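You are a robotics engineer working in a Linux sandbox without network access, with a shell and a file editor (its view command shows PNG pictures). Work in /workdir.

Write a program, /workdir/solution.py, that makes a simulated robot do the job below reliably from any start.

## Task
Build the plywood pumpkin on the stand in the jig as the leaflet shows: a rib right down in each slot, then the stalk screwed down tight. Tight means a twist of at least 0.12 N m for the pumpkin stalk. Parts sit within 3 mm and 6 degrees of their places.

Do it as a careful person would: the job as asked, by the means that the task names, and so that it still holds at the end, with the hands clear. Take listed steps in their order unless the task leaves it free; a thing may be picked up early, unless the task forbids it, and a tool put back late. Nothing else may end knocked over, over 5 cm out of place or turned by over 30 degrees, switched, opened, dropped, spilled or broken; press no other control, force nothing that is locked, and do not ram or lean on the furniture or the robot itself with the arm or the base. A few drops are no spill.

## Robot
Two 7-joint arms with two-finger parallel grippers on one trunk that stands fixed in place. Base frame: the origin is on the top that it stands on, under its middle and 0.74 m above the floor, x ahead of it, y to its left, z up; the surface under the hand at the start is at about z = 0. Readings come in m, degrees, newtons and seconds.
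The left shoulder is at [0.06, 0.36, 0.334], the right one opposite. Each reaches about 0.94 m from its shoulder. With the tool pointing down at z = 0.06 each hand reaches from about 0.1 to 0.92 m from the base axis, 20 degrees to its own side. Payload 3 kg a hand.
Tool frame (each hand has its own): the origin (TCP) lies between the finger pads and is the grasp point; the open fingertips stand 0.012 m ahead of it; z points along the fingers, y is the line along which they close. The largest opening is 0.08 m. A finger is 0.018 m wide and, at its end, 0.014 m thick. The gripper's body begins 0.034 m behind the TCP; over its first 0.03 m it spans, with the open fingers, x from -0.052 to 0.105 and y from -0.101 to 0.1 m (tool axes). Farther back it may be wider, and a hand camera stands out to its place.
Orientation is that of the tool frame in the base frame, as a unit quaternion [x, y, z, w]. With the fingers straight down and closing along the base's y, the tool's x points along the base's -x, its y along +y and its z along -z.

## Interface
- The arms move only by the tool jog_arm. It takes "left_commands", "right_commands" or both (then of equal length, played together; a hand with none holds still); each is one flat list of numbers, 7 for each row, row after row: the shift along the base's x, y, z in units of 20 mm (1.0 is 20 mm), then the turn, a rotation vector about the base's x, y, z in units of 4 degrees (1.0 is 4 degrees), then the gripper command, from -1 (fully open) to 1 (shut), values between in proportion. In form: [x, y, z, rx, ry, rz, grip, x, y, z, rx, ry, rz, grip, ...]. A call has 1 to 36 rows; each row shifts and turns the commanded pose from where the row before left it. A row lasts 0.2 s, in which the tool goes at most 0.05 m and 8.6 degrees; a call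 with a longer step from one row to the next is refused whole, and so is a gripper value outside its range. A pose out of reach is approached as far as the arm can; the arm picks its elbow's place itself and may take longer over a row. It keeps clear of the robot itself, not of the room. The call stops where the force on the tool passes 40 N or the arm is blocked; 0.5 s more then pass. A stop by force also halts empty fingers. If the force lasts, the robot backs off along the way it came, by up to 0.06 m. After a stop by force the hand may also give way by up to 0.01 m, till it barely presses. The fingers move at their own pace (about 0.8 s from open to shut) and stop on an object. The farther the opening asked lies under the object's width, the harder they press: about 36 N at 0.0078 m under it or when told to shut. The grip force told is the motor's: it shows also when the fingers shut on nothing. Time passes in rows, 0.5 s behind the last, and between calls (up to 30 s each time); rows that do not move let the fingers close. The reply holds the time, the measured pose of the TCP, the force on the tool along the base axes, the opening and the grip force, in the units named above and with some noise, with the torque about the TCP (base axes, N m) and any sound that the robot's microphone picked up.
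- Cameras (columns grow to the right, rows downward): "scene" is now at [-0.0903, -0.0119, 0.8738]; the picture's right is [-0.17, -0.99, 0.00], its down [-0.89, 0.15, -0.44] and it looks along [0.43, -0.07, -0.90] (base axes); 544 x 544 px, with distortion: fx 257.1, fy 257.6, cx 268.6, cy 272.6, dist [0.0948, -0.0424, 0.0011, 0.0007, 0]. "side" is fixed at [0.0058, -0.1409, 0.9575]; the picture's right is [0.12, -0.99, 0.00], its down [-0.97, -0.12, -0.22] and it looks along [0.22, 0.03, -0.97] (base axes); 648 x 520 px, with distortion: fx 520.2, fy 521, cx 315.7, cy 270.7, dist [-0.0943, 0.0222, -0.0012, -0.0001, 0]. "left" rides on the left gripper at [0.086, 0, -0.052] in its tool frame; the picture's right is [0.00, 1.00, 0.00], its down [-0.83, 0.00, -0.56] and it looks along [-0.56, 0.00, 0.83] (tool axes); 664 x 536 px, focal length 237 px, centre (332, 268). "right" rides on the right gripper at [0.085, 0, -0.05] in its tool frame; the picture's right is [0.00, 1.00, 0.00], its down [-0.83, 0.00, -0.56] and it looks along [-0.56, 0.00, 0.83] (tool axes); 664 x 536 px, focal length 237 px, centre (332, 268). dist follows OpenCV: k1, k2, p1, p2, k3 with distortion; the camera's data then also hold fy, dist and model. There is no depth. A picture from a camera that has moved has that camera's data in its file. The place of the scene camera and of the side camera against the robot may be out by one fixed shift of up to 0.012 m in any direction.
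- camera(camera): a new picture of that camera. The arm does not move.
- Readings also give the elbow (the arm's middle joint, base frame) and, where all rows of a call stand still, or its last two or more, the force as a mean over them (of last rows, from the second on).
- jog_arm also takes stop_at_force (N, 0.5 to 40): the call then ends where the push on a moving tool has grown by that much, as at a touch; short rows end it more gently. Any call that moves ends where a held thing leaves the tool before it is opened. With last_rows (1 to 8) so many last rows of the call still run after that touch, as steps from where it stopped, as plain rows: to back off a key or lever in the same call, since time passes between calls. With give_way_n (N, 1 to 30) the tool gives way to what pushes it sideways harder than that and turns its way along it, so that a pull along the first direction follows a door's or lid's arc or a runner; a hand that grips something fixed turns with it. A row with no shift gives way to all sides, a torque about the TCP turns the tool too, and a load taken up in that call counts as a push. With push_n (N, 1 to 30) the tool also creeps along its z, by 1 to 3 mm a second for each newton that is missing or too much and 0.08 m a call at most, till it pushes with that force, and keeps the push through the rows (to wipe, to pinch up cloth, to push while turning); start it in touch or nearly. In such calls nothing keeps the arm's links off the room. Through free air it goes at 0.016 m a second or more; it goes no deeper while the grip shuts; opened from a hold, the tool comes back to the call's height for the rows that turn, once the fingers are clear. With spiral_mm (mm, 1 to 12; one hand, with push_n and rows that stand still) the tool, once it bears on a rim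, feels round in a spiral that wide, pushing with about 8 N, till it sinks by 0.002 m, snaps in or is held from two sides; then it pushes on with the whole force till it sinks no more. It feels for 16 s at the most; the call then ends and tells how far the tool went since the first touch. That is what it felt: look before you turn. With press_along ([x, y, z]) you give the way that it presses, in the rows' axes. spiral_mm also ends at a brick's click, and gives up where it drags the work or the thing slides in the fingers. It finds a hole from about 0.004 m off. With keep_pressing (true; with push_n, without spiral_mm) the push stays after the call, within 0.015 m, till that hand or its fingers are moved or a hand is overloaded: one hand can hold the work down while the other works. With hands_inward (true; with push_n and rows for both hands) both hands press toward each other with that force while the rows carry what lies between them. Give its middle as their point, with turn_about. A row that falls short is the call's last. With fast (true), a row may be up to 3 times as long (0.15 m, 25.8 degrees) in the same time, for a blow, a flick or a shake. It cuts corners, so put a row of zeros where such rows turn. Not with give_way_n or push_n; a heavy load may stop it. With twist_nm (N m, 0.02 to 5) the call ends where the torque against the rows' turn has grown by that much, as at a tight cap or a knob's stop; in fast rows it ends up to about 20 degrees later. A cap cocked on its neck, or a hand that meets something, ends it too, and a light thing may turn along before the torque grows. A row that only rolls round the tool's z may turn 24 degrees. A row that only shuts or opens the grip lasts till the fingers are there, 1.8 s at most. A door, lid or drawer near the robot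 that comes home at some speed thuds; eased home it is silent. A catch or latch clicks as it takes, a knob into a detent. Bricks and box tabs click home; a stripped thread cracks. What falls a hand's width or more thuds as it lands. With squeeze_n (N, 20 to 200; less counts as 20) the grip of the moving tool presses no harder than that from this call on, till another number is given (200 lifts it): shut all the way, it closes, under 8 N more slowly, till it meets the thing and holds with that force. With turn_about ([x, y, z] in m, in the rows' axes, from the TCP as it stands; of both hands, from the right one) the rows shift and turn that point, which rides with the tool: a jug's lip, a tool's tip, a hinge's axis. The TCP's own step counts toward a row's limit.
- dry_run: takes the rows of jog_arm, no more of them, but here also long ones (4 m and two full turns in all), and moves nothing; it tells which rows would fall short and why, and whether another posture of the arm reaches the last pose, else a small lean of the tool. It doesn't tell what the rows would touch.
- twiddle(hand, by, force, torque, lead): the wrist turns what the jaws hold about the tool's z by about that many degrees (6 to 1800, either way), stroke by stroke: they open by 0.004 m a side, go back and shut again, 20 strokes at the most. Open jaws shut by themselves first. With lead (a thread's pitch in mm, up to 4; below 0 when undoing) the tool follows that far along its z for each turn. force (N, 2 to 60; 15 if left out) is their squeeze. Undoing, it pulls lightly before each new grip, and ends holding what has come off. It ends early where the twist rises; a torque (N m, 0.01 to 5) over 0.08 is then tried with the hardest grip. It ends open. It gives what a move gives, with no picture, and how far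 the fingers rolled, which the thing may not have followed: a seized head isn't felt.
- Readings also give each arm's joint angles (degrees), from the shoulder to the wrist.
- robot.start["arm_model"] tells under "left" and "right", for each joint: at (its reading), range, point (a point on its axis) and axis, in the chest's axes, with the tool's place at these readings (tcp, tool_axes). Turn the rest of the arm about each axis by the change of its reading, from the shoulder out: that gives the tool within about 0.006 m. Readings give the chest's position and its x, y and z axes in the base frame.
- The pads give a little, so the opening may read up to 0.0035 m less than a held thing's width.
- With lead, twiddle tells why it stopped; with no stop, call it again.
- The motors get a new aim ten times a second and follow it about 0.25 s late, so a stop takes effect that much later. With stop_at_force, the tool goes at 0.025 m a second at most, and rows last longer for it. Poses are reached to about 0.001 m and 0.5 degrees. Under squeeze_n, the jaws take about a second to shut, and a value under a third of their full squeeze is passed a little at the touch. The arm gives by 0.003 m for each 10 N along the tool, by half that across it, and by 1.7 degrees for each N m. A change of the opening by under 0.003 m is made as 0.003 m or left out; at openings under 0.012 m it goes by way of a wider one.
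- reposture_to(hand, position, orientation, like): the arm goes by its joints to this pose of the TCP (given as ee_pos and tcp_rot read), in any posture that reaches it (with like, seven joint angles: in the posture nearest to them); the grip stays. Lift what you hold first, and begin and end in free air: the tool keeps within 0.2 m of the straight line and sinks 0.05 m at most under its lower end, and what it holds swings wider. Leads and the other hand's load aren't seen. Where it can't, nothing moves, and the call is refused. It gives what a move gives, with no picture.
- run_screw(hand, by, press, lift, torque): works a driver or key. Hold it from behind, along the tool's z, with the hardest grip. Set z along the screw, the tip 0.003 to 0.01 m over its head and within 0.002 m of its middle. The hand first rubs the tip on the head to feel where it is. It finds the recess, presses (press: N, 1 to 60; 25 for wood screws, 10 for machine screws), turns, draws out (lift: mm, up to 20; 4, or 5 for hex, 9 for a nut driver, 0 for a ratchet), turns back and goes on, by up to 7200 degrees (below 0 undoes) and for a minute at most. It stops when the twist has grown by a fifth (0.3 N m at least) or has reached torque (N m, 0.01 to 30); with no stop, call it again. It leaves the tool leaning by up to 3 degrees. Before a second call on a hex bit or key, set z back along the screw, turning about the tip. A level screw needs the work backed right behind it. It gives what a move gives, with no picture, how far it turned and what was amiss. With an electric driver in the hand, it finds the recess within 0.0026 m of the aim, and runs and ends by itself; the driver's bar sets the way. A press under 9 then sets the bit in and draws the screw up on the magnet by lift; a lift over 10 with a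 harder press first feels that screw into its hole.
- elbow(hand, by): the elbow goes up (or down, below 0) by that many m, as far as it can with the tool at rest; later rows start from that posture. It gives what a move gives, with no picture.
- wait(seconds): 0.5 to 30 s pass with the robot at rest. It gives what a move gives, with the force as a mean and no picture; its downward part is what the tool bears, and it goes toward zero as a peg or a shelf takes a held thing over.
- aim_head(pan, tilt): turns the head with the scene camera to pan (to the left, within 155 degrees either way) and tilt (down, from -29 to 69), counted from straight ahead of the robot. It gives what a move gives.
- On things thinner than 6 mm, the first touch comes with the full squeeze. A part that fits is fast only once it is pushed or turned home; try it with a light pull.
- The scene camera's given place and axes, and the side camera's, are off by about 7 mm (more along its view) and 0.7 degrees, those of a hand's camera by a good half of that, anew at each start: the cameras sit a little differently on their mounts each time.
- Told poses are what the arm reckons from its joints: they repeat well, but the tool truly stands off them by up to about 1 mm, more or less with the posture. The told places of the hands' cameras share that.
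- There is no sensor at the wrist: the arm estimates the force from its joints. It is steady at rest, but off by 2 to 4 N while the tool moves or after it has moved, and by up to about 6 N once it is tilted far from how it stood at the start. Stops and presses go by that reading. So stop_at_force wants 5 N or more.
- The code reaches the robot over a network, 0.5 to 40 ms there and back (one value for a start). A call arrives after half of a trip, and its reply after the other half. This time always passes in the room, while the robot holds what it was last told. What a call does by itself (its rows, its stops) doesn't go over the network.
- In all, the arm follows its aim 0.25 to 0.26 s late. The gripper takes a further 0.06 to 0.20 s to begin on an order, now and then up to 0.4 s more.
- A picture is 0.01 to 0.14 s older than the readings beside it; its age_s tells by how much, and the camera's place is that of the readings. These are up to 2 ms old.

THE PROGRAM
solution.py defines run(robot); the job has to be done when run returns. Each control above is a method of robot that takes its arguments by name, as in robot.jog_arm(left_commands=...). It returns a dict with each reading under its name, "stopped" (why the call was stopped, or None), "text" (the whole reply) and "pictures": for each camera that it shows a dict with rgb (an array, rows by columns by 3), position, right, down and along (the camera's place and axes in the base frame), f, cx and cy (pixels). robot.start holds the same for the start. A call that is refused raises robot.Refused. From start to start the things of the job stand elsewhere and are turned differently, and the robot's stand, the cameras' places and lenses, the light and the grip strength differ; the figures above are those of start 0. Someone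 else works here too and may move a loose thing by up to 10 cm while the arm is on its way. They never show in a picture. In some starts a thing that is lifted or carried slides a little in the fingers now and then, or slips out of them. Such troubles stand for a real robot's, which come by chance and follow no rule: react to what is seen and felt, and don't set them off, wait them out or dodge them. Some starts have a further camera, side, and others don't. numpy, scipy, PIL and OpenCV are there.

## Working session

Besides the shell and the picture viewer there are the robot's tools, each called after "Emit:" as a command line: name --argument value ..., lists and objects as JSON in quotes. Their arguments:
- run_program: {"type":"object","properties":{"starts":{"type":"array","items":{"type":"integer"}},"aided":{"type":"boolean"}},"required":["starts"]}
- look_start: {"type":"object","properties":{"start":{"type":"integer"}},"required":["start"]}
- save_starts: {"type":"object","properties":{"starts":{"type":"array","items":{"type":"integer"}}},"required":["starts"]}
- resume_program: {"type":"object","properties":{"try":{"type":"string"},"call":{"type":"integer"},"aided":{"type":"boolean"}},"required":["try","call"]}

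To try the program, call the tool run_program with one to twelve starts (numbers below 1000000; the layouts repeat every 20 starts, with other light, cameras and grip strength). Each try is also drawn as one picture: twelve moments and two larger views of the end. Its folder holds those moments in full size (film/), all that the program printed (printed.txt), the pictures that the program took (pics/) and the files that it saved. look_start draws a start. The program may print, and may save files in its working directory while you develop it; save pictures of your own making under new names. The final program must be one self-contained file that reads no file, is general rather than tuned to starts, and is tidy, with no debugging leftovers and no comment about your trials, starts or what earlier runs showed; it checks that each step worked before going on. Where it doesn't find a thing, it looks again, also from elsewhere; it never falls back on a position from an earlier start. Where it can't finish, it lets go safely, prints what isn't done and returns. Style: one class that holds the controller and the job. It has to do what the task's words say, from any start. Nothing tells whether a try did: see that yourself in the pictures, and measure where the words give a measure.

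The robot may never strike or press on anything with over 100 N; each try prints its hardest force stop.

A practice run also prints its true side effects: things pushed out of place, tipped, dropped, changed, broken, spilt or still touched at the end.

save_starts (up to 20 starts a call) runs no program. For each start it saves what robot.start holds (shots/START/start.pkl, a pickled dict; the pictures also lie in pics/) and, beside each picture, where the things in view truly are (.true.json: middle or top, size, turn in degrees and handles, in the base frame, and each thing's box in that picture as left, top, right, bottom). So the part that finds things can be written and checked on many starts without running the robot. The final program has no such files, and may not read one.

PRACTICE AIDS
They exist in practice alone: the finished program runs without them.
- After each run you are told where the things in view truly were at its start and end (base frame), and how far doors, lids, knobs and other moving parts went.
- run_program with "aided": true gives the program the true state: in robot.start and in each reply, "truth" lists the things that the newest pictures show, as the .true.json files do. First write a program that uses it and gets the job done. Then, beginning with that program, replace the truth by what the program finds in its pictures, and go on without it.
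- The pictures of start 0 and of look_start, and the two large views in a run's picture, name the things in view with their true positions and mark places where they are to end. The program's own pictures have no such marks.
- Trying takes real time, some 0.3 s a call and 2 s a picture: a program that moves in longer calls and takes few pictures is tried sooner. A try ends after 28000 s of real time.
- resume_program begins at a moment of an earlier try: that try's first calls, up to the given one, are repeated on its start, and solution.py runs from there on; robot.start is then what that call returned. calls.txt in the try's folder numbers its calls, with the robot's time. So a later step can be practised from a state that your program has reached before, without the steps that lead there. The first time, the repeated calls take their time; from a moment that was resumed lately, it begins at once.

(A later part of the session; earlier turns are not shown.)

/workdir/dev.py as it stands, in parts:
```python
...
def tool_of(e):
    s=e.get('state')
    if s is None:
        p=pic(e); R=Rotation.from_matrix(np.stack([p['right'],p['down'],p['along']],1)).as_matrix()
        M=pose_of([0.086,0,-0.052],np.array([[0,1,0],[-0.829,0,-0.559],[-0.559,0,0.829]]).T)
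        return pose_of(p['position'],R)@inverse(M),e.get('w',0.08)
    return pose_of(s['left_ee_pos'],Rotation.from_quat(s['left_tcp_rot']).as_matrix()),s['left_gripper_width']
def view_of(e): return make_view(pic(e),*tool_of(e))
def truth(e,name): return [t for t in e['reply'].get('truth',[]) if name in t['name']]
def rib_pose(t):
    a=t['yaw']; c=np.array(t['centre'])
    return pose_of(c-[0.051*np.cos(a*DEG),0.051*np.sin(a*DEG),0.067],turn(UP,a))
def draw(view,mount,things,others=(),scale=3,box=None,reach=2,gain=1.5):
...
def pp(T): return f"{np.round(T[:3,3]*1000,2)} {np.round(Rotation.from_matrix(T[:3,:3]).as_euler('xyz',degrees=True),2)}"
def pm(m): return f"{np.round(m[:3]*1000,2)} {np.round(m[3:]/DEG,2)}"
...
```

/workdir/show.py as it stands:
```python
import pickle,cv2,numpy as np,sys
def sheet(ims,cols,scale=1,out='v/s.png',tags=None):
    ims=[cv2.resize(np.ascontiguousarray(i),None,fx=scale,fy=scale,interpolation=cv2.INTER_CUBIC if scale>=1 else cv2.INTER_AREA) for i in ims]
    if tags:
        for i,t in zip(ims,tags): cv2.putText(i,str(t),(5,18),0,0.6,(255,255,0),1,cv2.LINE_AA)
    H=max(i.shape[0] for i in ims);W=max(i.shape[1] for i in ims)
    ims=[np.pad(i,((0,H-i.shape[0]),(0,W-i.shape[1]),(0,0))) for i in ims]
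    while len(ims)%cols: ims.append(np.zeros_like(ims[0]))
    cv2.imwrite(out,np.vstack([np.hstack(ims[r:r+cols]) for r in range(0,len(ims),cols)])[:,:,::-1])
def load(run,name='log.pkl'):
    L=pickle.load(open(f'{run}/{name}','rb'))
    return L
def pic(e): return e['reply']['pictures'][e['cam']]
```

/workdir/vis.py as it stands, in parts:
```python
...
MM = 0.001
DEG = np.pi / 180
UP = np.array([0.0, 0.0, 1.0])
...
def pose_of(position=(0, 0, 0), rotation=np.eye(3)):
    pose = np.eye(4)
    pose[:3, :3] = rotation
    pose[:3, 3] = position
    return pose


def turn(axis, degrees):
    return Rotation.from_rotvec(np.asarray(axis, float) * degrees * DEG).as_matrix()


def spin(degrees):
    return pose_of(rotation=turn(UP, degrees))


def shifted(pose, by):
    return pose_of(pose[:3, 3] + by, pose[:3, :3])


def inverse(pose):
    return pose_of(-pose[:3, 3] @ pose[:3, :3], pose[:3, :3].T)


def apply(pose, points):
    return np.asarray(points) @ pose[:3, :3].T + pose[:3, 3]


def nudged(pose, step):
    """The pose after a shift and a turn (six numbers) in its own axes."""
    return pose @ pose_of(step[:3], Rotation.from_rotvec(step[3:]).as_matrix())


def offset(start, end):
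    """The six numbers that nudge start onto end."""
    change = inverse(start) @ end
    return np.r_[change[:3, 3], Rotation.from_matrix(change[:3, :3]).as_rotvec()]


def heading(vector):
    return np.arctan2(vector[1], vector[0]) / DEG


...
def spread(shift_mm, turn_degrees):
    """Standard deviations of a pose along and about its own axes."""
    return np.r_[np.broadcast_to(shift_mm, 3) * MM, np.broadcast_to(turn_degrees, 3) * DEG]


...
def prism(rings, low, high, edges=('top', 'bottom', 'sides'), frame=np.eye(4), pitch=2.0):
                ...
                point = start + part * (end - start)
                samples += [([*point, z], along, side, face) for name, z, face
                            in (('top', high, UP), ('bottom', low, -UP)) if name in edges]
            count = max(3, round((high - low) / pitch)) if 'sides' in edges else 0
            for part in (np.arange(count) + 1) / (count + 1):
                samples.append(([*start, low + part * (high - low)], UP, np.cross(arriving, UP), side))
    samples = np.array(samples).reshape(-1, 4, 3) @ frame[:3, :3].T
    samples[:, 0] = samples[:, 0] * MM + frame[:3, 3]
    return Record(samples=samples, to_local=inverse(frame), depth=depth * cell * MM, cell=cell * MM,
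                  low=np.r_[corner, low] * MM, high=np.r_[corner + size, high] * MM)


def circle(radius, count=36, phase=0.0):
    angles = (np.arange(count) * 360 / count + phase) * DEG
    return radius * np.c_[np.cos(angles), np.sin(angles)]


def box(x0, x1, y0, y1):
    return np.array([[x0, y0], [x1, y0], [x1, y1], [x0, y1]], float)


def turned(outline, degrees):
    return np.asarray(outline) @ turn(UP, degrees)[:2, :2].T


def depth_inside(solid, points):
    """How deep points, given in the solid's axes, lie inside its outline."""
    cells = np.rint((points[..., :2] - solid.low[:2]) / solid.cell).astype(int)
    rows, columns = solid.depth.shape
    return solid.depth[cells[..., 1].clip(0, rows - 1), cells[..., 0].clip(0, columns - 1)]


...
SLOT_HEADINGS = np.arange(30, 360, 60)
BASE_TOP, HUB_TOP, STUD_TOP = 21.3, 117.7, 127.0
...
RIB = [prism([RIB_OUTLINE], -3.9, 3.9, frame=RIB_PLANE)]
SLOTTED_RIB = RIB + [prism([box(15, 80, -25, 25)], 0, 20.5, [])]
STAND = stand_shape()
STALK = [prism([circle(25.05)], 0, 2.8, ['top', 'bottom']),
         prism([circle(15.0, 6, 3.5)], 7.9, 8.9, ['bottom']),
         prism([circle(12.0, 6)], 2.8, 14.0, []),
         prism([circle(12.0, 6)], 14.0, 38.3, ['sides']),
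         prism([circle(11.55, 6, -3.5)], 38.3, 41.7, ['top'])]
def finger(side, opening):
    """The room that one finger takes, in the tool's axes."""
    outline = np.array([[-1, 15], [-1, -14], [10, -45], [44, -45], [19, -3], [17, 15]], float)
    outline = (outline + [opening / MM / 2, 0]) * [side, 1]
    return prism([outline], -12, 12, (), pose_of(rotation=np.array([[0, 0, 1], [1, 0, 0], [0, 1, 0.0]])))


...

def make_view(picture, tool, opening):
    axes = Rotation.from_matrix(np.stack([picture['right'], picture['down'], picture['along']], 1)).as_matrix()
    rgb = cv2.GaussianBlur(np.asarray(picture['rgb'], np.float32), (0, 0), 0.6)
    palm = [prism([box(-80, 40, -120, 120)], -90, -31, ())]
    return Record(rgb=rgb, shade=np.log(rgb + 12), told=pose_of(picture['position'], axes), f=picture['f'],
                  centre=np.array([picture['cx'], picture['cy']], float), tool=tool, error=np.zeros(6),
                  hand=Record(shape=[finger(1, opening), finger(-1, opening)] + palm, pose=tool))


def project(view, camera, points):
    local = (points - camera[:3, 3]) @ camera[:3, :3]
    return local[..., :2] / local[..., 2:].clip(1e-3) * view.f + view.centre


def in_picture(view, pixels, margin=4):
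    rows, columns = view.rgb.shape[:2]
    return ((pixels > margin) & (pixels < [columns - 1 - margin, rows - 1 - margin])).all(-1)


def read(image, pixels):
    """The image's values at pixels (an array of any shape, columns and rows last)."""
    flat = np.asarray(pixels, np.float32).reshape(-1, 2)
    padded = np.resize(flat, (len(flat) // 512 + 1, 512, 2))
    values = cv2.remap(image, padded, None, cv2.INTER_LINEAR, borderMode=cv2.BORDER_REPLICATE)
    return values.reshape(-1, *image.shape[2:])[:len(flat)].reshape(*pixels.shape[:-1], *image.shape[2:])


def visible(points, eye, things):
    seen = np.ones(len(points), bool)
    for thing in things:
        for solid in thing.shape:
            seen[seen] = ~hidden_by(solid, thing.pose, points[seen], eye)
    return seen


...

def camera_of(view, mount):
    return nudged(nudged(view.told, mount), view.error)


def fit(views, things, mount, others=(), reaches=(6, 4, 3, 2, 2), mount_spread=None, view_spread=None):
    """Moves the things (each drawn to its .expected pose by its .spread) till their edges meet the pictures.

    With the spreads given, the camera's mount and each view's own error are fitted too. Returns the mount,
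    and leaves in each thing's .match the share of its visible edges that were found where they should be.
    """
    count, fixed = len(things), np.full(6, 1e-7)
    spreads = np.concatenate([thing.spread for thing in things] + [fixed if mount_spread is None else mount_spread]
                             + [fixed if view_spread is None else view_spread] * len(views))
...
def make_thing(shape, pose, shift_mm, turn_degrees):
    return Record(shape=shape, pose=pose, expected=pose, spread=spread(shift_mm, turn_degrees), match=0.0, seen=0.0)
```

View /workdir/v/s.png

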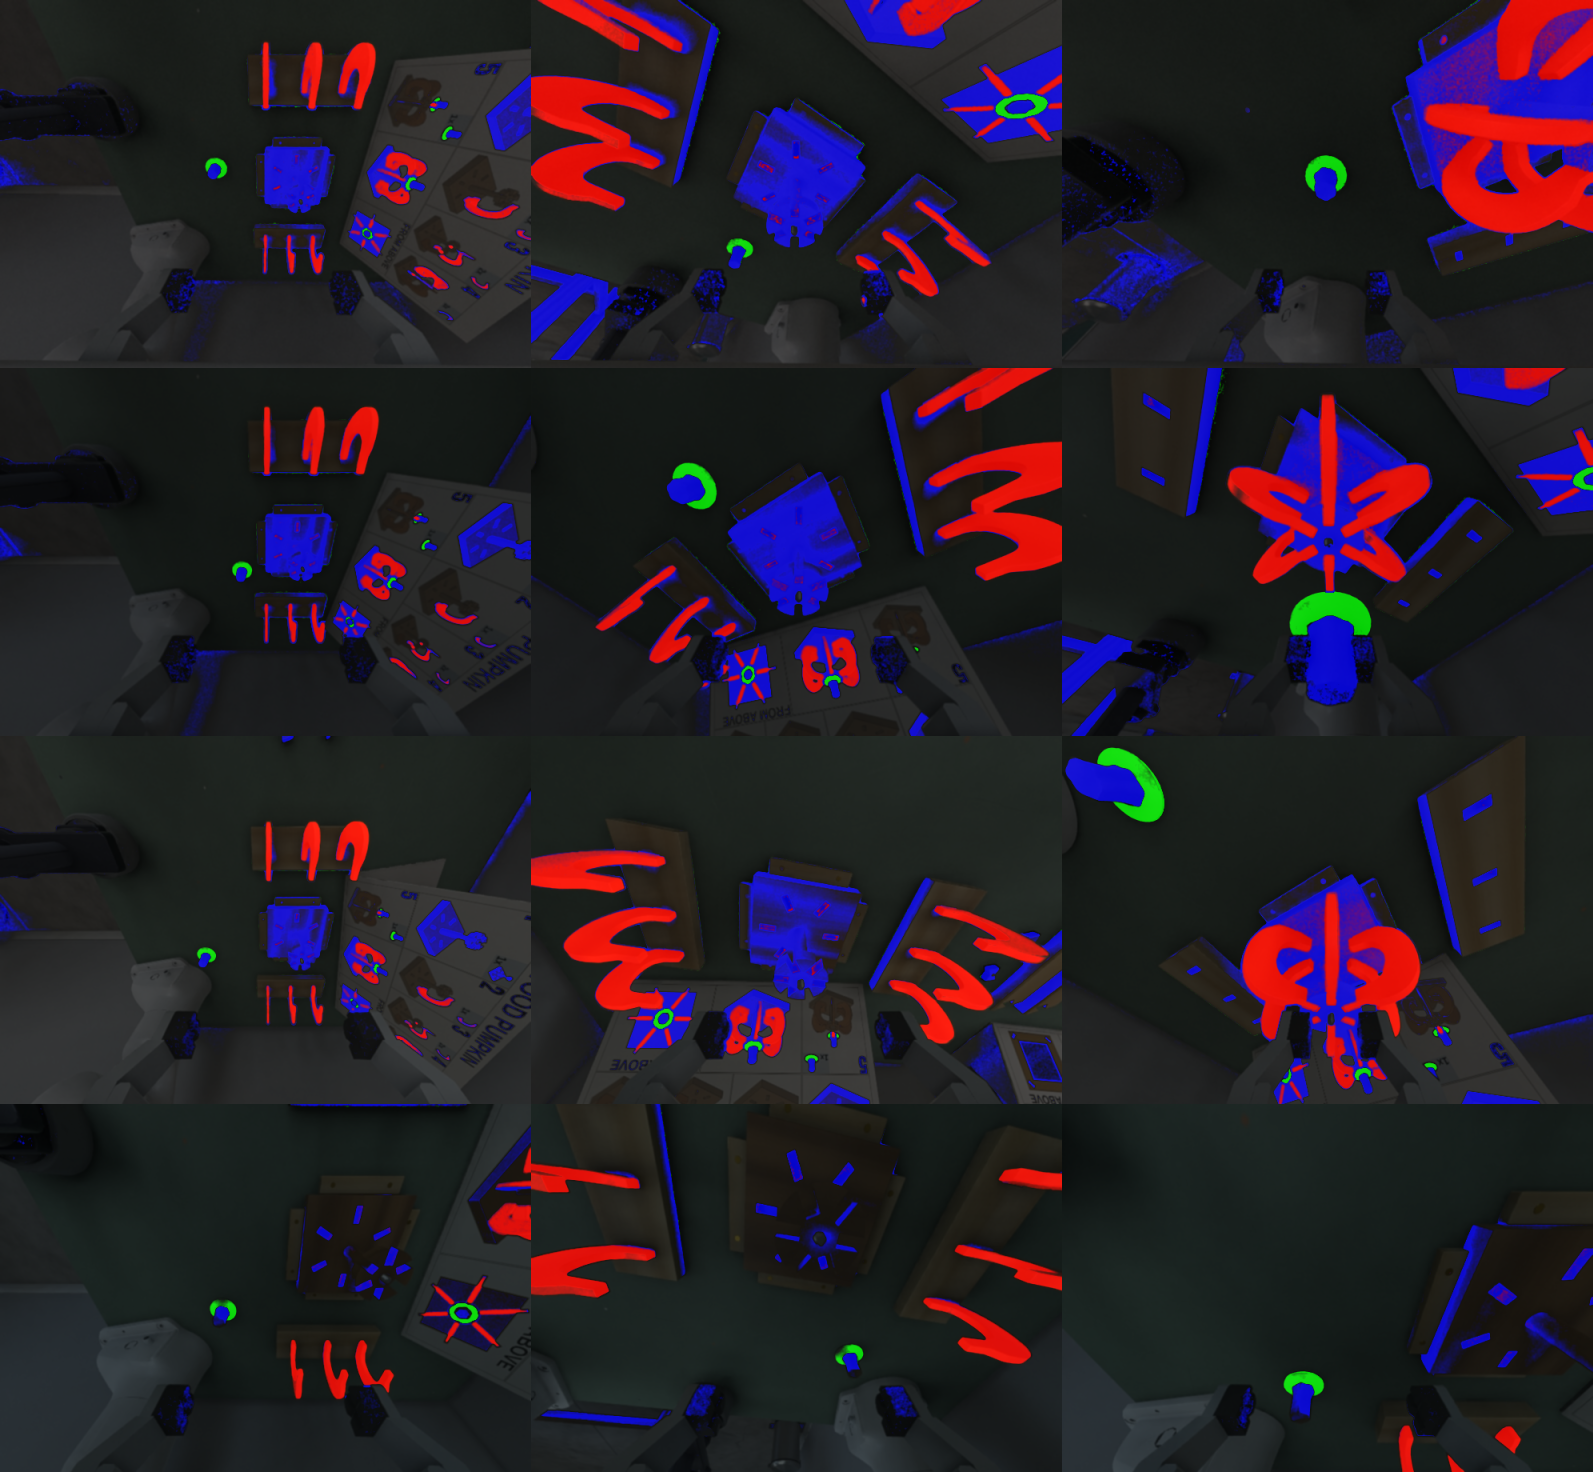

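```bash
cd /workdir; python - <<'E'
s=open('vis.py').read()
a=s.index('def make_view('); b=s.index('def project(')
s=s[:a]+'''def white_of(picture):
    """The log colour of the gripper's grey body, which fills the lowest rows of a hand camera's picture."""
    return np.log(np.median(picture['rgb'][-14:, 100:-100], (0, 1)) + 8.0)


def ramp(values, low, high):
    return ((values - low) / (high - low)).clip(0, 1).astype(np.float32)


def make_view(picture, white, tool, opening):
    """A hand camera's picture, cut off above the gripper's body, with maps of the colours that matter."""
    axes = Rotation.from_matrix(np.stack([picture['right'], picture['down'], picture['along']], 1)).as_matrix()
    rgb = cv2.GaussianBlur(np.asarray(picture['rgb'][:445], np.float32), (0, 0), 0.6)
    red, green, blue = np.moveaxis(np.log(cv2.GaussianBlur(rgb, (0, 0), 0.6) + 8) - white, 2, 0)
    orange = ramp(red - green, 0.38, 0.52)
    view = Record(rgb=rgb, told=pose_of(picture['position'], axes), error=np.zeros(6), f=picture['f'],
                  centre=np.array([picture['cx'], picture['cy']], float), tool=tool,
                  hand=Record(shape=[finger(1, opening), finger(-1, opening)], pose=tool),
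                  light=green.astype(np.float32), orange=orange, wood=ramp(red - green, 0.0, 0.08) * (1 - orange),
                  olive=ramp(green - blue, 0.2, 0.3) * ramp(green - red, -0.03, 0.03))
    view.clear = 1 - outline_of(view, view.told, [view.hand])
    view.clear[[0, -1]] = view.clear[:, [0, -1]] = 0
    return view


def camera_of(view, mount):
    return nudged(nudged(view.told, mount), view.error)


def outline_of(view, camera, things):
    """A map that is 1 where the things stand in the picture."""
    covered = np.zeros(view.rgb.shape[:2], np.uint8)
    for thing in things:
        for solid in thing.shape:
            low, high = np.rint(project(view, camera, apply(thing.pose, solid.corners)).clip(-3e3, 3e3)).astype(np.int32)
            for face in [low, high, *np.stack([low, high, np.roll(high, 1, 0), np.roll(low, 1, 0)], 1)]:
                cv2.fillPoly(covered, [face], 1)
    return covered.astype(np.float32)


'''+s[b:]
s=s.replace('''def camera_of(view, mount):
    return nudged(nudged(view.told, mount), view.error)


def fit(''','def fit(')
s=s.replace("    return Record(samples=samples, to_local","    corners = np.array([apply(frame, np.c_[rings[0], np.full(len(rings[0]), z)] * MM) for z in (low, high)])\n    return Record(samples=samples, corners=corners, to_local")
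s+='''

# ---------------------------------------------------------------- finding the parts

CELL = 2 * MM


def table_grid(middle, half, height, cell=CELL):
    xs, ys = (np.arange(m - half, m + half, cell) for m in middle[:2])
    return np.stack([*np.meshgrid(xs, ys, indexing='ij'), np.full((len(xs), len(ys)), height)], -1)


def colour_at(views, mount, colour, points):
    """How well the views that show the points agree that they have that colour (a map for each view)."""
    total = count = 0
    for view, image in zip(views, colour):
        pixels = project(view, camera_of(view, mount), points)
        shown = read(view.clear, pixels)
        total, count = total + shown * read(image, pixels), count + shown
    return total / np.maximum(count, min(len(views), 2))


def peaks(score, count, radius):
    """The indices of the highest local maxima, at least radius cells apart."""
    score = score.copy()
    for _ in range(count):
        index = np.unravel_index(score.argmax(), score.shape)
        yield index
        cv2.circle(score, (int(index[1]), int(index[0])), radius, float(score.min()), -1)


def best_turn(scores):
    """Of (angle, map) pairs, the best value in each cell and the angle that gave it."""
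    best = angles = None
    for angle, score in scores:
        if best is None:
            best, angles = score, np.full(score.shape, float(angle))
        angles[score > best] = angle
        best = np.maximum(best, score)
    return best, angles


def correlate(image, points, weights):
    """The weighted sum of the image at the points (m), laid out round each of its cells."""
    cells = np.rint(np.asarray(points) / CELL).astype(int)
    half = np.abs(cells).max()
    kernel = np.zeros((2 * half + 1,) * 2, np.float32)
    np.add.at(kernel, tuple((cells + half).T), weights)
    return cv2.filter2D(image, -1, kernel, borderType=cv2.BORDER_CONSTANT)


def find_stand(view, mount, middle, half):
    """The empty stand in one view: a wooden square with six dark slots. None if it is not there."""
    grid = table_grid(middle, half, BASE_TOP * MM)
    light, wood = (colour_at([view], mount, [image], grid) for image in (view.light, view.wood + view.orange))
    dark = cv2.morphologyEx(light, cv2.MORPH_BLACKHAT, np.ones((9, 9), np.uint8)).clip(0, 0.8) / 0.8 * wood
    dark, wood = cv2.GaussianBlur(dark, (0, 0), 0.7), cv2.GaussianBlur(wood, (0, 0), 1.5)
    slots = np.vstack([turned([[r, 0] for r in range(37, 54, 2)], angle) for angle in SLOT_HEADINGS]) * MM
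    corners = box(-1, 1, -1, 1) * MM

    def score(angle):
        total = correlate(dark, turned(slots, angle), 1) - correlate(dark, turned(slots, angle + 30), 1)
        square = correlate(wood, turned(corners * 58, angle), 1) - correlate(wood, turned(corners * 78, angle), 1)
        return total / len(slots) + square / 8

    best, angles = best_turn((angle, score(angle)) for angle in range(-90, 90, 3))
    stands = []
    for index in peaks(best, 3, 10):
        stands.append(make_thing(STAND, pose_of(grid[index] * [1, 1, 0], turn(UP, angles[index])), 6, [0.5, 0.5, 4]))
        fit([view], stands[-1:], mount, reaches=(4, 3, 2, 2))
    stand = max(stands, key=lambda thing: thing.match)
    return stand if stand.match > 0.55 and stand.seen > 60 else None


def inner_points(solid, pitch, margin):
    """Points spread over the middle plane of a solid."""
    low, high = solid.low, solid.high
    grid = np.stack(np.meshgrid(*(np.arange(low[i], high[i], pitch) for i in (0, 1)), (low[2] + high[2]) / 2), -1)
    return apply(inverse(solid.to_local), grid[depth_inside(solid, grid) > margin])


RIB_POINTS = inner_points(RIB[0], 6 * MM, 2 * MM)


def colour_share(views, mount, thing, points, colour, others=()):
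    """The share of a thing's points that have its colour, wherever nothing else stands before them."""
    points, values = apply(thing.pose, points), [np.zeros(3)]
    for view in views:
        camera = camera_of(view, mount)
        pixels = project(view, camera, points)
        shown = in_picture(view, pixels) & visible(points, camera[:3, 3], [view.hand, *others])
        values.append(read(getattr(view, colour), pixels[shown]))
    return float(np.concatenate(values).mean())


def find_standing_ribs(views, mount, middle, half, others):
    """The ribs that stand upright in slots."""
    heights = RIB_POINTS[:, 2].round(4)
    layers = [(colour_at(views, mount, [view.orange for view in views], table_grid(middle, half, height)),
               RIB_POINTS[heights == height, :2] - [0.06, 0]) for height in np.unique(heights[heights > 0.025])[::2]]
    count = sum(len(points) for _, points in layers)

    def score(angle):
        return sum(correlate(image, turned(np.r_[points, points + [0, 0.012], points - [0, 0.012]], angle),
                             np.repeat([1, -0.3, -0.3], len(points))) for image, points in layers) / count

    best, angles = best_turn((angle, score(angle)) for angle in range(0, 360, 6))
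    grid, ribs = table_grid(middle, half, 0), []
    for index in peaks(best, 10, 18):
        pose = pose_of(grid[index], turn(UP, angles[index])) @ pose_of([-0.06, 0, 0])
        ribs.append(make_thing(SLOTTED_RIB, pose, [5, 5, 0.5], [1, 1, 5]))
        ribs[-1].score = best[index]
        fit(views, ribs[-1:], mount, others, reaches=(6, 4, 3))
    ribs = [rib for rib in ribs if colour_share(views, mount, rib, RIB_POINTS[heights > 0.025], 'orange', others) > 0.8]
    fit(views, ribs, mount, others, reaches=(3, 2))
    return [rib for rib in ribs if rib.match > 0.55]


def climb(score, poses, pivot, shift, degrees, rounds=10, count=240):
    """A random search that starts from the poses and narrows in on the best one; gives it and its score."""
    random = np.random.default_rng(0)
    for width in np.geomspace(1, 0.15, rounds):
        values = score(poses)
        kept = poses[np.argsort(-values)[:8]]
        poses = np.resize(kept, (count, 4, 4))
        turns = Rotation.from_rotvec(random.normal(size=(count, 3)) * degrees * DEG * width).as_matrix()
        pivots = poses[:, :3, :3] @ pivot + poses[:, :3, 3] + random.normal(size=(count, 3)) * shift * width
        poses[:, :3, :3] = turns @ poses[:, :3, :3]
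        poses[:, :3, 3] = pivots - poses[:, :3, :3] @ pivot
        poses[:len(kept)] = kept
    return kept[0], values.max()


def placed(poses, points):
    return np.einsum('nij,mj->nmi', poses[:, :3, :3], points) + poses[:, None, :3, 3]


def ring(radius, height, count):
    return np.c_[circle(radius, count), np.full(count, height)] * MM


DISC_POINTS, AROUND_DISC = ring(21, 3, 16), ring(30, 1, 16)
PEG_POINTS = np.vstack([ring(7, height, 5) for height in (16, 24, 32, 40)])


def fit_stalk(views, mount, pose, others, shift_mm, tilt_degrees, reaches=(5, 3, 2)):
    """Fits the stalk near a pose, trying every turn of its six-sided peg."""
    tries = [make_thing(STALK, pose @ spin(angle), shift_mm, [tilt_degrees, tilt_degrees, 15]) for angle in (0, 20, 40)]
    for stalk in tries:
        fit(views, [stalk], mount, others, reaches)
    stalk = max(tries, key=lambda thing: thing.match)
    stalk.colour = min(colour_share(views, mount, stalk, PEG_POINTS, 'wood', others),
                       colour_share(views, mount, stalk, DISC_POINTS + [0, 0, 0.002], 'olive', [stalk, *others]) + 0.2)
    return stalk
'''
open('vis.py','w').write(s)
s=open('dev.py').read()
s=s.replace("def view_of(e): return make_view(pic(e),*tool_of(e))","def view_of(e,w=None): return make_view(pic(e),white_of(pic(e)) if w is None else w,*tool_of(e))")
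open('dev.py','w').write(s)
E
cat > t6.py <<'E'
from dev import *
import time
for run in ('006_start1','006_start10','006_start19'):
    L=load('runs/'+run); w=white_of(pic(L[0])); V=[view_of(e,w) for e in L[:5]]
    m=np.zeros(6); t0=time.time()
    st=find_stand(V[0],m,[0.4,-0.05],0.4); print(run,pp(st.pose),st.match,st.seen,time.time()-t0)
    for v in V:
        s=find_stand(v,m,st.pose[:3,3],0.12); print('   ',pp(s.pose),round(s.match,2),round(s.seen))
        v.error=offset(v.told,st.pose@inverse(s.pose)@v.told)
    st=make_thing(STAND,st.pose@pose_of(),[20,20,0.05],[0.05,0.05,5]); st.expected=pose_of(st.pose[:3,3]*[1,1,0],turn(UP,heading(st.pose[:,0])))
    m=fit(V,[st],m,reaches=(3,2,2),mount_spread=spread(5,0.5),view_spread=spread(0.25,0.04))
    print(pm(m),pp(st.pose),st.match); t0=time.time()
    ribs=find_standing_ribs(V,m,st.pose[:3,3],0.36,[st]); print(time.time()-t0)
    for r in ribs: print('     ',pp(r.pose),round(r.match,2),round(r.seen),round(r.score,2))
    for r in ribs: r.expected=r.pose; r.spread=spread(3,2)
    m=fit(V,[st]+ribs,m,reaches=(2,2),mount_spread=spread(5,0.5),view_spread=spread(0.25,0.04)); print(pm(m),pp(st.pose))
E
python t6.py
```

```text
006_start1 [ 362.46 -138.16   -5.91] [ 0.24 -0.18 -0.63] 0.89797918221527 300.04008427316876 2.3440425395965576
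    [ 362.46 -138.16   -5.93] [ 0.24 -0.18 -0.62] 0.9 300
    [ 358.96 -136.99   -7.56] [-0.09 -0.31 -0.61] 0.91 398
    [ 362.69 -139.83   -7.82] [ 0.35 -0.24 -0.56] 0.93 411
    [ 367.   -138.51   -7.88] [ 0.47  0.24 -0.54] 0.91 395
    [ 368.33 -135.75   -8.16] [ 0.36  0.52 -0.54] 0.93 477
[ 2.1  -1.12 -9.39] [-0.37 -0.15 -0.34] [ 363.65 -135.45   -0.  ] [ 0.02  0.04 -0.36] 0.9233924107609884
4.148870229721069
      [ 297.77 -270.73   -0.09] [ -0.03   0.02 -90.31] 0.96 522 0.92
      [ 362.58 -271.47   -0.31] [ -0.07   0.03 -90.11] 0.98 663 0.88
      [ 427.7  -271.94   -0.47] [ -0.17   0.12 -90.15] 0.92 538 0.82
      [299.67   0.86   0.26] [-0.03  0.11 89.87] 0.96 594 0.81
      [364.49   0.65   0.2 ] [ 0.03 -0.02 89.75] 0.95 688 0.77
      [429.6    0.3    0.14] [ 0.    0.02 89.8 ] 0.95 603 0.67
[ 1.99 -1.08 -9.41] [-0.37 -0.12 -0.51] [ 363.63 -135.45   -0.  ] [ 0.02  0.06 -0.17]
006_start10 [ 365.34 -134.9    -4.1 ] [ 0.12  0.03 -0.15] 0.8827658204540793 269.41984615315886 2.398940086364746
    [ 365.37 -134.92   -4.17] [ 0.12  0.03 -0.14] 0.88 269
    [ 365.34 -136.07   -3.81] [-0.    0.01 -0.33] 0.88 409
    [ 365.44 -134.57   -3.59] [-0.06 -0.03 -0.17] 0.92 420
    [ 364.04 -133.61   -3.43] [ 0.02  0.   -0.26] 0.84 416
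    [ 363.35 -133.76   -3.98] [ 0.02  0.07 -0.23] 0.93 476
[-1.59  2.57 -2.78] [-0.    0.07 -0.13] [ 364.04 -135.14   -0.  ] [-0.    0.01 -0.09] 0.9034184242068289
4.096177577972412
      [ 298.86 -271.     -0.08] [  0.04  -0.08 -90.13] 0.94 522 0.93
      [ 363.6  -271.4    -0.25] [ -0.05  -0.07 -89.88] 0.97 626 0.88
      [ 428.69 -271.6    -0.32] [ -0.1    0.   -89.87] 0.93 553 0.83
      [299.7    0.75   0.01] [-0.13  0.15 90.25] 0.95 522 0.82
      [364.4    0.75   0.16] [-0.05  0.07 90.04] 0.95 672 0.78
      [429.24   0.69   0.14] [-0.03  0.06 89.86] 0.96 521 0.68
[-1.63  2.58 -2.83] [ 0.    0.08 -0.24] [ 364.   -135.13    0.  ] [-0.01  0.02  0.03]
006_start19 [ 368.35 -186.4    -0.85] [0.07 0.03 0.21] 0.8867743948387673 238.2121434983422 2.3064749240875244
    [ 368.36 -186.43   -0.89] [0.08 0.03 0.21] 0.89 238
    [ 366.05 -189.91   -0.63] [-0.03 -0.12  0.12] 0.97 389
    [ 368.57 -187.04   -0.63] [0.18 0.02 0.07] 0.94 418
    [ 367.52 -183.5    -0.85] [0.09 0.27 0.24] 0.89 401
    [ 365.57 -182.4    -1.29] [0.01 0.36 0.14] 0.94 482
[-3.58 -1.41 -1.48] [-0.23  0.02 -0.09] [ 365.08 -186.14   -0.  ] [-0.02  0.04  0.23] 0.9368045484846008
3.9920504093170166
      [ 300.47 -322.16    0.03] [ -0.15  -0.02 -89.63] 0.95 538 0.92
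      [ 365.33 -321.9     0.03] [ -0.06  -0.02 -89.52] 0.97 655 0.88
      [ 430.4  -321.79   -0.16] [ -0.13   0.03 -89.65] 0.94 550 0.82
      [299.56 -50.41  -0.15] [ 0.04  0.03 90.36] 0.95 551 0.81
      [364.47 -50.13  -0.16] [ 0.05  0.08 90.31] 0.95 675 0.77
      [429.45 -49.68  -0.23] [ 0.03  0.05 90.24] 0.97 507 0.67
[-3.55 -1.4  -1.51] [-0.23  0.02 -0.18] [ 365.08 -186.14   -0.  ] [-0.02  0.06  0.34]
```

```bash
cd /workdir; cat >> dev.py <<'E'
def setup(L):
    w=white_of(pic(L[0])); V=[view_of(e,w) for e in L[:5]]; m=np.zeros(6)
    st=find_stand(V[0],m,[0.36,-0.13],0.15)
    for v in V:
        s=find_stand(v,m,st.pose[:3,3],0.12); v.error=offset(v.told,st.pose@inverse(s.pose)@v.told)
    st=make_thing(STAND,st.pose@pose_of(),[20,20,0.05],[0.05,0.05,5]); st.expected=pose_of(st.pose[:3,3]*[1,1,0],turn(UP,heading(st.pose[:,0])))
    m=fit(V,[st],m,reaches=(3,2,2),mount_spread=spread(5,0.5),view_spread=spread(0.25,0.04))
    ribs=[make_thing(SLOTTED_RIB,rib_pose(t),[3,3,.5],1) for t in truth(L[0],'rib')]
    fit(V,ribs,m,[st]); m=fit(V,[st]+ribs,m,reaches=(2,2),mount_spread=spread(5,0.5),view_spread=spread(0.25,0.04))
    return w,V,m,st,ribs
E
cat > t7.py <<'E'
from dev import *
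ims=[]
for run in ('006_start1','006_start10','006_start19'):
    L=load('runs/'+run); w,V,m,st,ribs=setup(L); print(run)
    azs=iter((-150,-90,-30,30,90,150)); seated=[]
    for e in L[5:]:
        v=view_of(e,w)
        if e['tag']=='pre':
            az=next(azs); r=min(ribs,key=lambda r:np.linalg.norm(apply(r.pose,[.049,0,.17])-v.tool[:3,3])); ribs=[x for x in ribs if x is not r]
            t=make_thing(SLOTTED_RIB,r.pose,[1,1,0.3],0.4); fit([v],[t],m,ribs+[st],reaches=(3,2)); print(az,'pre ',pm(offset(r.pose,t.pose)),round(t.match,2),round(t.seen)); r=t
        if e['tag']=='lift':
            h=make_thing(RIB,shifted(r.pose,[0,0,0.03]),[5,1,5],[0.7,4,0.7]); fit([v],[h],m,ribs+[st],reaches=(6,4,3,2)); print('    lift',pm(offset(h.expected,h.pose)),round(h.match,2),round(h.seen))
            ih=inverse(v.tool)@h.pose
            if run.endswith('t1') and az in(-150,-30,30): ims.append(draw(v,m,[h],ribs,box=(232,150,432,445),scale=2))
        if e['tag'] in('hover','stuck'):
            h=make_thing(RIB,v.tool@ih,[3,1,3],[0.7,2,0.7]); s=make_thing(STAND,st.pose,[1.5,1.5,0.5],[0.1,0.1,1])
            fit([v],[h,s],m,ribs+seated,reaches=(3,2,2))
            rel=inverse(s.pose@spin(az))@h.pose
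            print('    ',e['tag'][:5],pm(offset(h.expected,h.pose)),round(h.match,2),round(h.seen),'stand',pm(offset(s.expected,s.pose)),round(s.match,2),'| tenon',np.round(apply(rel,[.0445,0,.01])*1e3-[44.5,0,10],1),'tongue',np.round(apply(rel,[.015,0,.11])*1e3-[15,0,110],1))
            if run.endswith('t1') and az in(-150,30,90): ims.append(draw(v,m,[h,s],ribs+seated,box=(232,150,432,445),scale=2))
        if e['tag']=='after':
            s=make_thing(STAND,st.pose,[1.5,1.5,0.5],[0.1,0.1,1]); h=make_thing(SLOTTED_RIB,st.pose@spin(az),[2,2,4],1)
            fit([v],[h,s],m,ribs+seated,reaches=(3,2,2)); print('    after',pm(offset(s.pose@spin(az),h.pose)),round(h.match,2),round(s.match,2)); seated.append(h); st=s
sheet(ims,4)
E
python t7.py
```

```text
006_start1
-150 pre  [0.26 0.4  0.03] [-0.12 -0.03 -0.06] 0.93 96
    lift [-2.34  0.28  1.2 ] [-0.22  0.83  0.08] 0.9 120
     hover [0.1  0.67 0.35] [-0.01 -0.32  0.2 ] 0.86 58 stand [0.19 0.01 0.15] [0.03 0.06 0.06] 0.83 | tenon [-1.7 -0.2 19. ] tongue [-0.1  0.  19.5]
    after [ 0.35 -0.26  0.79] [-0.1  -0.12  0.28] 0.92 0.83
-90 pre  [0.3  0.86 0.04] [-0.13 -0.04 -0.1 ] 0.89 99
    lift [-2.06 -0.98  2.63] [-0.3   0.95 -0.01] 0.88 118
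     hover [ 0.08 -0.08  0.32] [-0.05 -0.23  0.08] 0.89 65 stand [ 0.31 -0.05  0.63] [-0.06 -0.02 -0.04] 0.88 | tenon [-2.2 -0.6 19.5] tongue [-0.3 -0.2 20. ]
    after [-0.32  0.07  0.65] [ 0.17 -0.2   0.05] 0.88 0.91
-30 pre  [-0.36  0.15  0.02] [-0.02  0.01 -0.15] 0.81 119
    lift [-0.31  0.5  -3.56] [ 0.13  4.65 -0.  ] 0.78 106
30 pre  [0.07 0.36 0.12] [ 0.02 -0.2   0.02] 0.96 108
    lift [-0.12 -0.87  0.57] [ 0.2   0.19 -0.01] 0.93 95
     hover [-0.51 -0.17  1.18] [ 0.08  1.03 -0.06] 0.91 91 stand [-0.22  0.07 -0.1 ] [-0.01 -0.03 -0.05] 0.95 | tenon [ 1.5  1.1 19.5] tongue [ 2.1  0.6 19.7]
    after [ 1.01 -0.04  1.81] [-0.02  0.65 -0.08] 0.94 0.94
90 pre  [0.35 0.26 0.08] [ 0.11 -0.07 -0.02] 0.96 109
    lift [ 0.43 -0.43 -0.48] [-0.26  0.65  0.  ] 0.92 94
     hover [ 0.68 -0.13 -0.17] [-0.1  -0.36 -0.03] 0.91 95 stand [0.3  0.08 0.01] [-0.01 -0.03 -0.04] 0.88 | tenon [ 3.1  0.3 18. ] tongue [ 3.8  0.1 18.2]
    after [0.53 0.41 1.15] [0.09 0.46 0.04] 0.89 0.91
150 pre  [0.25 0.1  0.07] [ 0.03 -0.1  -0.02] 0.96 109
    lift [ 0.25 -0.78 -0.05] [-0.04 -0.22 -0.19] 0.94 93
     hover [0.74 0.18 0.64] [ 0.03  0.64 -0.1 ] 0.82 93 stand [-0.11  0.32 -0.06] [0.01 0.   0.03] 0.81 | tenon [ 1.   0.7 19.8] tongue [ 2.4  0.5 20.2]
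    after [1.34 0.34 2.81] [ 0.09  0.26 -0.15] 0.96 0.82
006_start10
-150 pre  [-0.1  -0.35  0.06] [-0.05  0.03 -0.02] 0.94 98
    lift [-1.97 -0.41  2.86] [-0.37  0.82 -0.21] 0.92 103
     hover [-1.77  0.16  1.32] [0.02 0.41 0.1 ] 0.85 60 stand [-0.12  0.19  0.33] [-0.03  0.02  0.  ] 0.86 | tenon [-3.1 -0.2 20. ] tongue [-0.9  0.3 20.6]
    after [-0.86 -0.13  1.98] [ 0.21  0.07 -0.01] 0.82 0.81
-90 pre  [-0.4  -0.25  0.11] [ 0.04 -0.15 -0.09] 0.93 98
    lift [-1.38  1.1   2.16] [0.28 0.73 0.2 ] 0.93 112
     hover [-1.42  0.02  0.45] [-0.05  0.37  0.  ] 0.9 67 stand [ 0.18 -0.14  0.09] [-0.09 -0.02 -0.07] 0.84 | tenon [-2.   0.9 18.1] tongue [-0.3  1.2 18.6]
    after [-0.17 -0.72  1.18] [-0.54 -0.15 -0.52] 0.93 0.84
-30 pre  [-0.49 -0.17  0.04] [-0.07 -0.03 -0.13] 0.9 98
    lift [0.06 1.12 1.7 ] [-0.06 -0.23 -0.23] 0.87 113
     hover [-1.75  0.72  0.88] [0.06 0.56 0.18] 0.91 60 stand [-0.01 -0.08  0.12] [-0.07 -0.04  0.04] 0.89 | tenon [-1.1 -0.4 19.1] tongue [-0.  -0.2 19.5]
    after [-0.1   0.03  0.66] [ 0.11 -0.29  0.06] 0.91 0.84
30 pre  [0.24 0.28 0.13] [ 0.01 -0.2  -0.08] 0.96 106
    lift [ 0.74 -0.1   0.92] [ 0.16 -0.03  0.4 ] 0.94 100
     hover [ 0.37 -0.21  1.22] [-0.03  0.5  -0.2 ] 0.87 93 stand [ 0.03  0.11 -0.48] [-0.01 -0.05  0.1 ] 0.9 | tenon [ 2.3  1.5 19.3] tongue [ 2.7  1.2 19.4]
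    after [1.16 1.89 2.51] [ 0.54  0.74 -0.51] 0.96 0.89
90 pre  [0.36 0.21 0.07] [ 0.17 -0.07 -0.07] 0.96 107
    lift [ 0.06 -0.45  0.22] [-0.1  -0.11  0.19] 0.95 100
     hover [-0.17 -0.43  0.94] [-0.13  0.34  0.08] 0.94 99 stand [-0.24  0.18  0.25] [-0.01 -0.01 -0.13] 0.83 | tenon [ 0.6 -0.2 19.4] tongue [ 0.2 -0.2 19.3]
    after [0.37 1.07 1.29] [ 0.5   0.37 -0.06] 0.96 0.88
150 pre  [ 0.24 -0.03  0.12] [ 0.03 -0.17 -0.04] 0.96 107
    lift [2.52 0.55 0.32] [ 0.23 -0.92 -0.22] 0.89 100
     hover [ 0.5  -0.32  0.42] [ 0.28  0.12 -0.11] 0.9 92 stand [-0.17  0.36 -0.01] [ 0.   -0.    0.09] 0.82 | tenon [ 3.1  0.1 18.9] tongue [ 1.9  0.  18.5]
     stuck [ 0.72 -0.21  0.54] [ 0.31  0.13 -0.1 ] 0.91 92 stand [-0.01 -0.38  0.07] [ 0.   -0.01  0.17] 0.75 | tenon [ 3.2 -0.8 12.9] tongue [ 2.1 -0.8 12.6]
    after [1.01 0.09 3.66] [0.03 0.64 0.12] 0.9 0.76
006_start19
-150 pre  [-0.05 -1.03  0.06] [ 0.07  0.01 -0.07] 0.88 103
    lift [-2.23  0.39  0.69] [0.27 0.65 0.15] 0.95 108
     hover [-1.45  0.33  0.57] [-0.18  0.26  0.  ] 0.86 65 stand [-0.21  0.26  0.08] [-0.01  0.05 -0.01] 0.9 | tenon [-0.8 -1.1 19.1] tongue [ 0.6 -0.3 19.5]
    after [ 0.08 -0.2   0.67] [0.08 0.09 0.2 ] 0.94 0.84
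-90 pre  [-0.01 -1.    0.1 ] [-0.11  0.09 -0.25] 0.96 112
    lift [-1.98  0.21  0.8 ] [ 0.04  0.23 -0.23] 0.94 131
     hover [-0.91 -0.42  0.53] [0.09 0.06 0.04] 0.88 59 stand [-0.15  0.16  0.39] [-0.01  0.02 -0.05] 0.95 | tenon [-0.4  0.3 19.1] tongue [-0.   0.7 19.2]
     stuck [-0.63 -0.56  0.45] [-0.22  0.14 -0.18] 0.9 45 stand [ 0.16 -0.13  0.41] [-0.03  0.   -0.02] 0.96 | tenon [-0.7 -0.7 11.8] tongue [ 0.   0.4 12. ]
    after [-0.96  0.52  1.13] [ 0.28 -0.08  0.19] 0.87 0.91
-30 pre  [ 0.4  -1.27  0.07] [-0.02 -0.03 -0.12] 0.9 116
    lift [-2.25  0.32  1.77] [-0.05  0.37 -0.12] 0.93 132
     hover [-0.96 -0.53  0.34] [ 0.13  0.29 -0.06] 0.84 58 stand [-0.07 -0.21  0.21] [-0.04  0.11 -0.19] 0.89 | tenon [-3.   0.2 19.8] tongue [-1.9  0.2 20.1]
    after [0.41 0.17 0.09] [ 0.05 -0.17 -0.02] 0.88 0.9
30 pre  [-0.16 -0.63  0.1 ] [ 0.08 -0.21  0.08] 0.95 119
    lift [ 0.23 -0.04  0.73] [ 0.37  0.26 -0.13] 0.95 91
     hover [ 1.66 -0.05  0.82] [ 0.14  0.19 -0.21] 0.92 119 stand [ 0.16  0.35 -0.3 ] [-0.   -0.01  0.11] 0.94 | tenon [ 3.6  1.7 18.3] tongue [ 3.1  0.8 18.1]
    after [ 0.95 -0.25  1.06] [-0.23  0.36 -0.01] 0.94 0.9
90 pre  [ 0.06 -0.1   0.03] [ 0.29 -0.06 -0.25] 0.96 118
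    lift [1.36 0.3  0.63] [-0.06 -0.57  0.06] 0.96 110
     hover [0.18 0.19 0.09] [ 0.11  0.06 -0.3 ] 0.95 108 stand [ 0.36  0.53 -0.08] [-0.    0.   -0.15] 0.95 | tenon [ 2.6  0.9 20. ] tongue [ 1.2  0.5 19.6]
    after [0.7  0.18 0.61] [ 0.2   0.11 -0.01] 0.96 0.94
150 pre  [ 0.13 -0.38  0.04] [ 0.18 -0.05 -0.1 ] 0.94 119
    lift [-0.5   0.45  1.95] [ 0.03  0.6  -0.22] 0.94 105
     hover [0.58 0.68 0.1 ] [-0.17  0.01 -0.02] 0.92 112 stand [-0.72  0.26 -0.27] [-0.    0.02 -0.12] 0.86 | tenon [ 0.8  1.5 19.2] tongue [ 0.8  0.4 19.2]
     stuck [0.35 0.89 0.08] [-0.08  0.06 -0.1 ] 0.91 109 stand [-0.45  0.09 -0.16] [ 0.01 -0.   -0.07] 0.86 | tenon [ 0.2  0.9 11.6] tongue [ 1.   0.4 11.9]
    after [0.33 0.73 0.24] [ 0.24 -0.09 -0.37] 0.94 0.86
```

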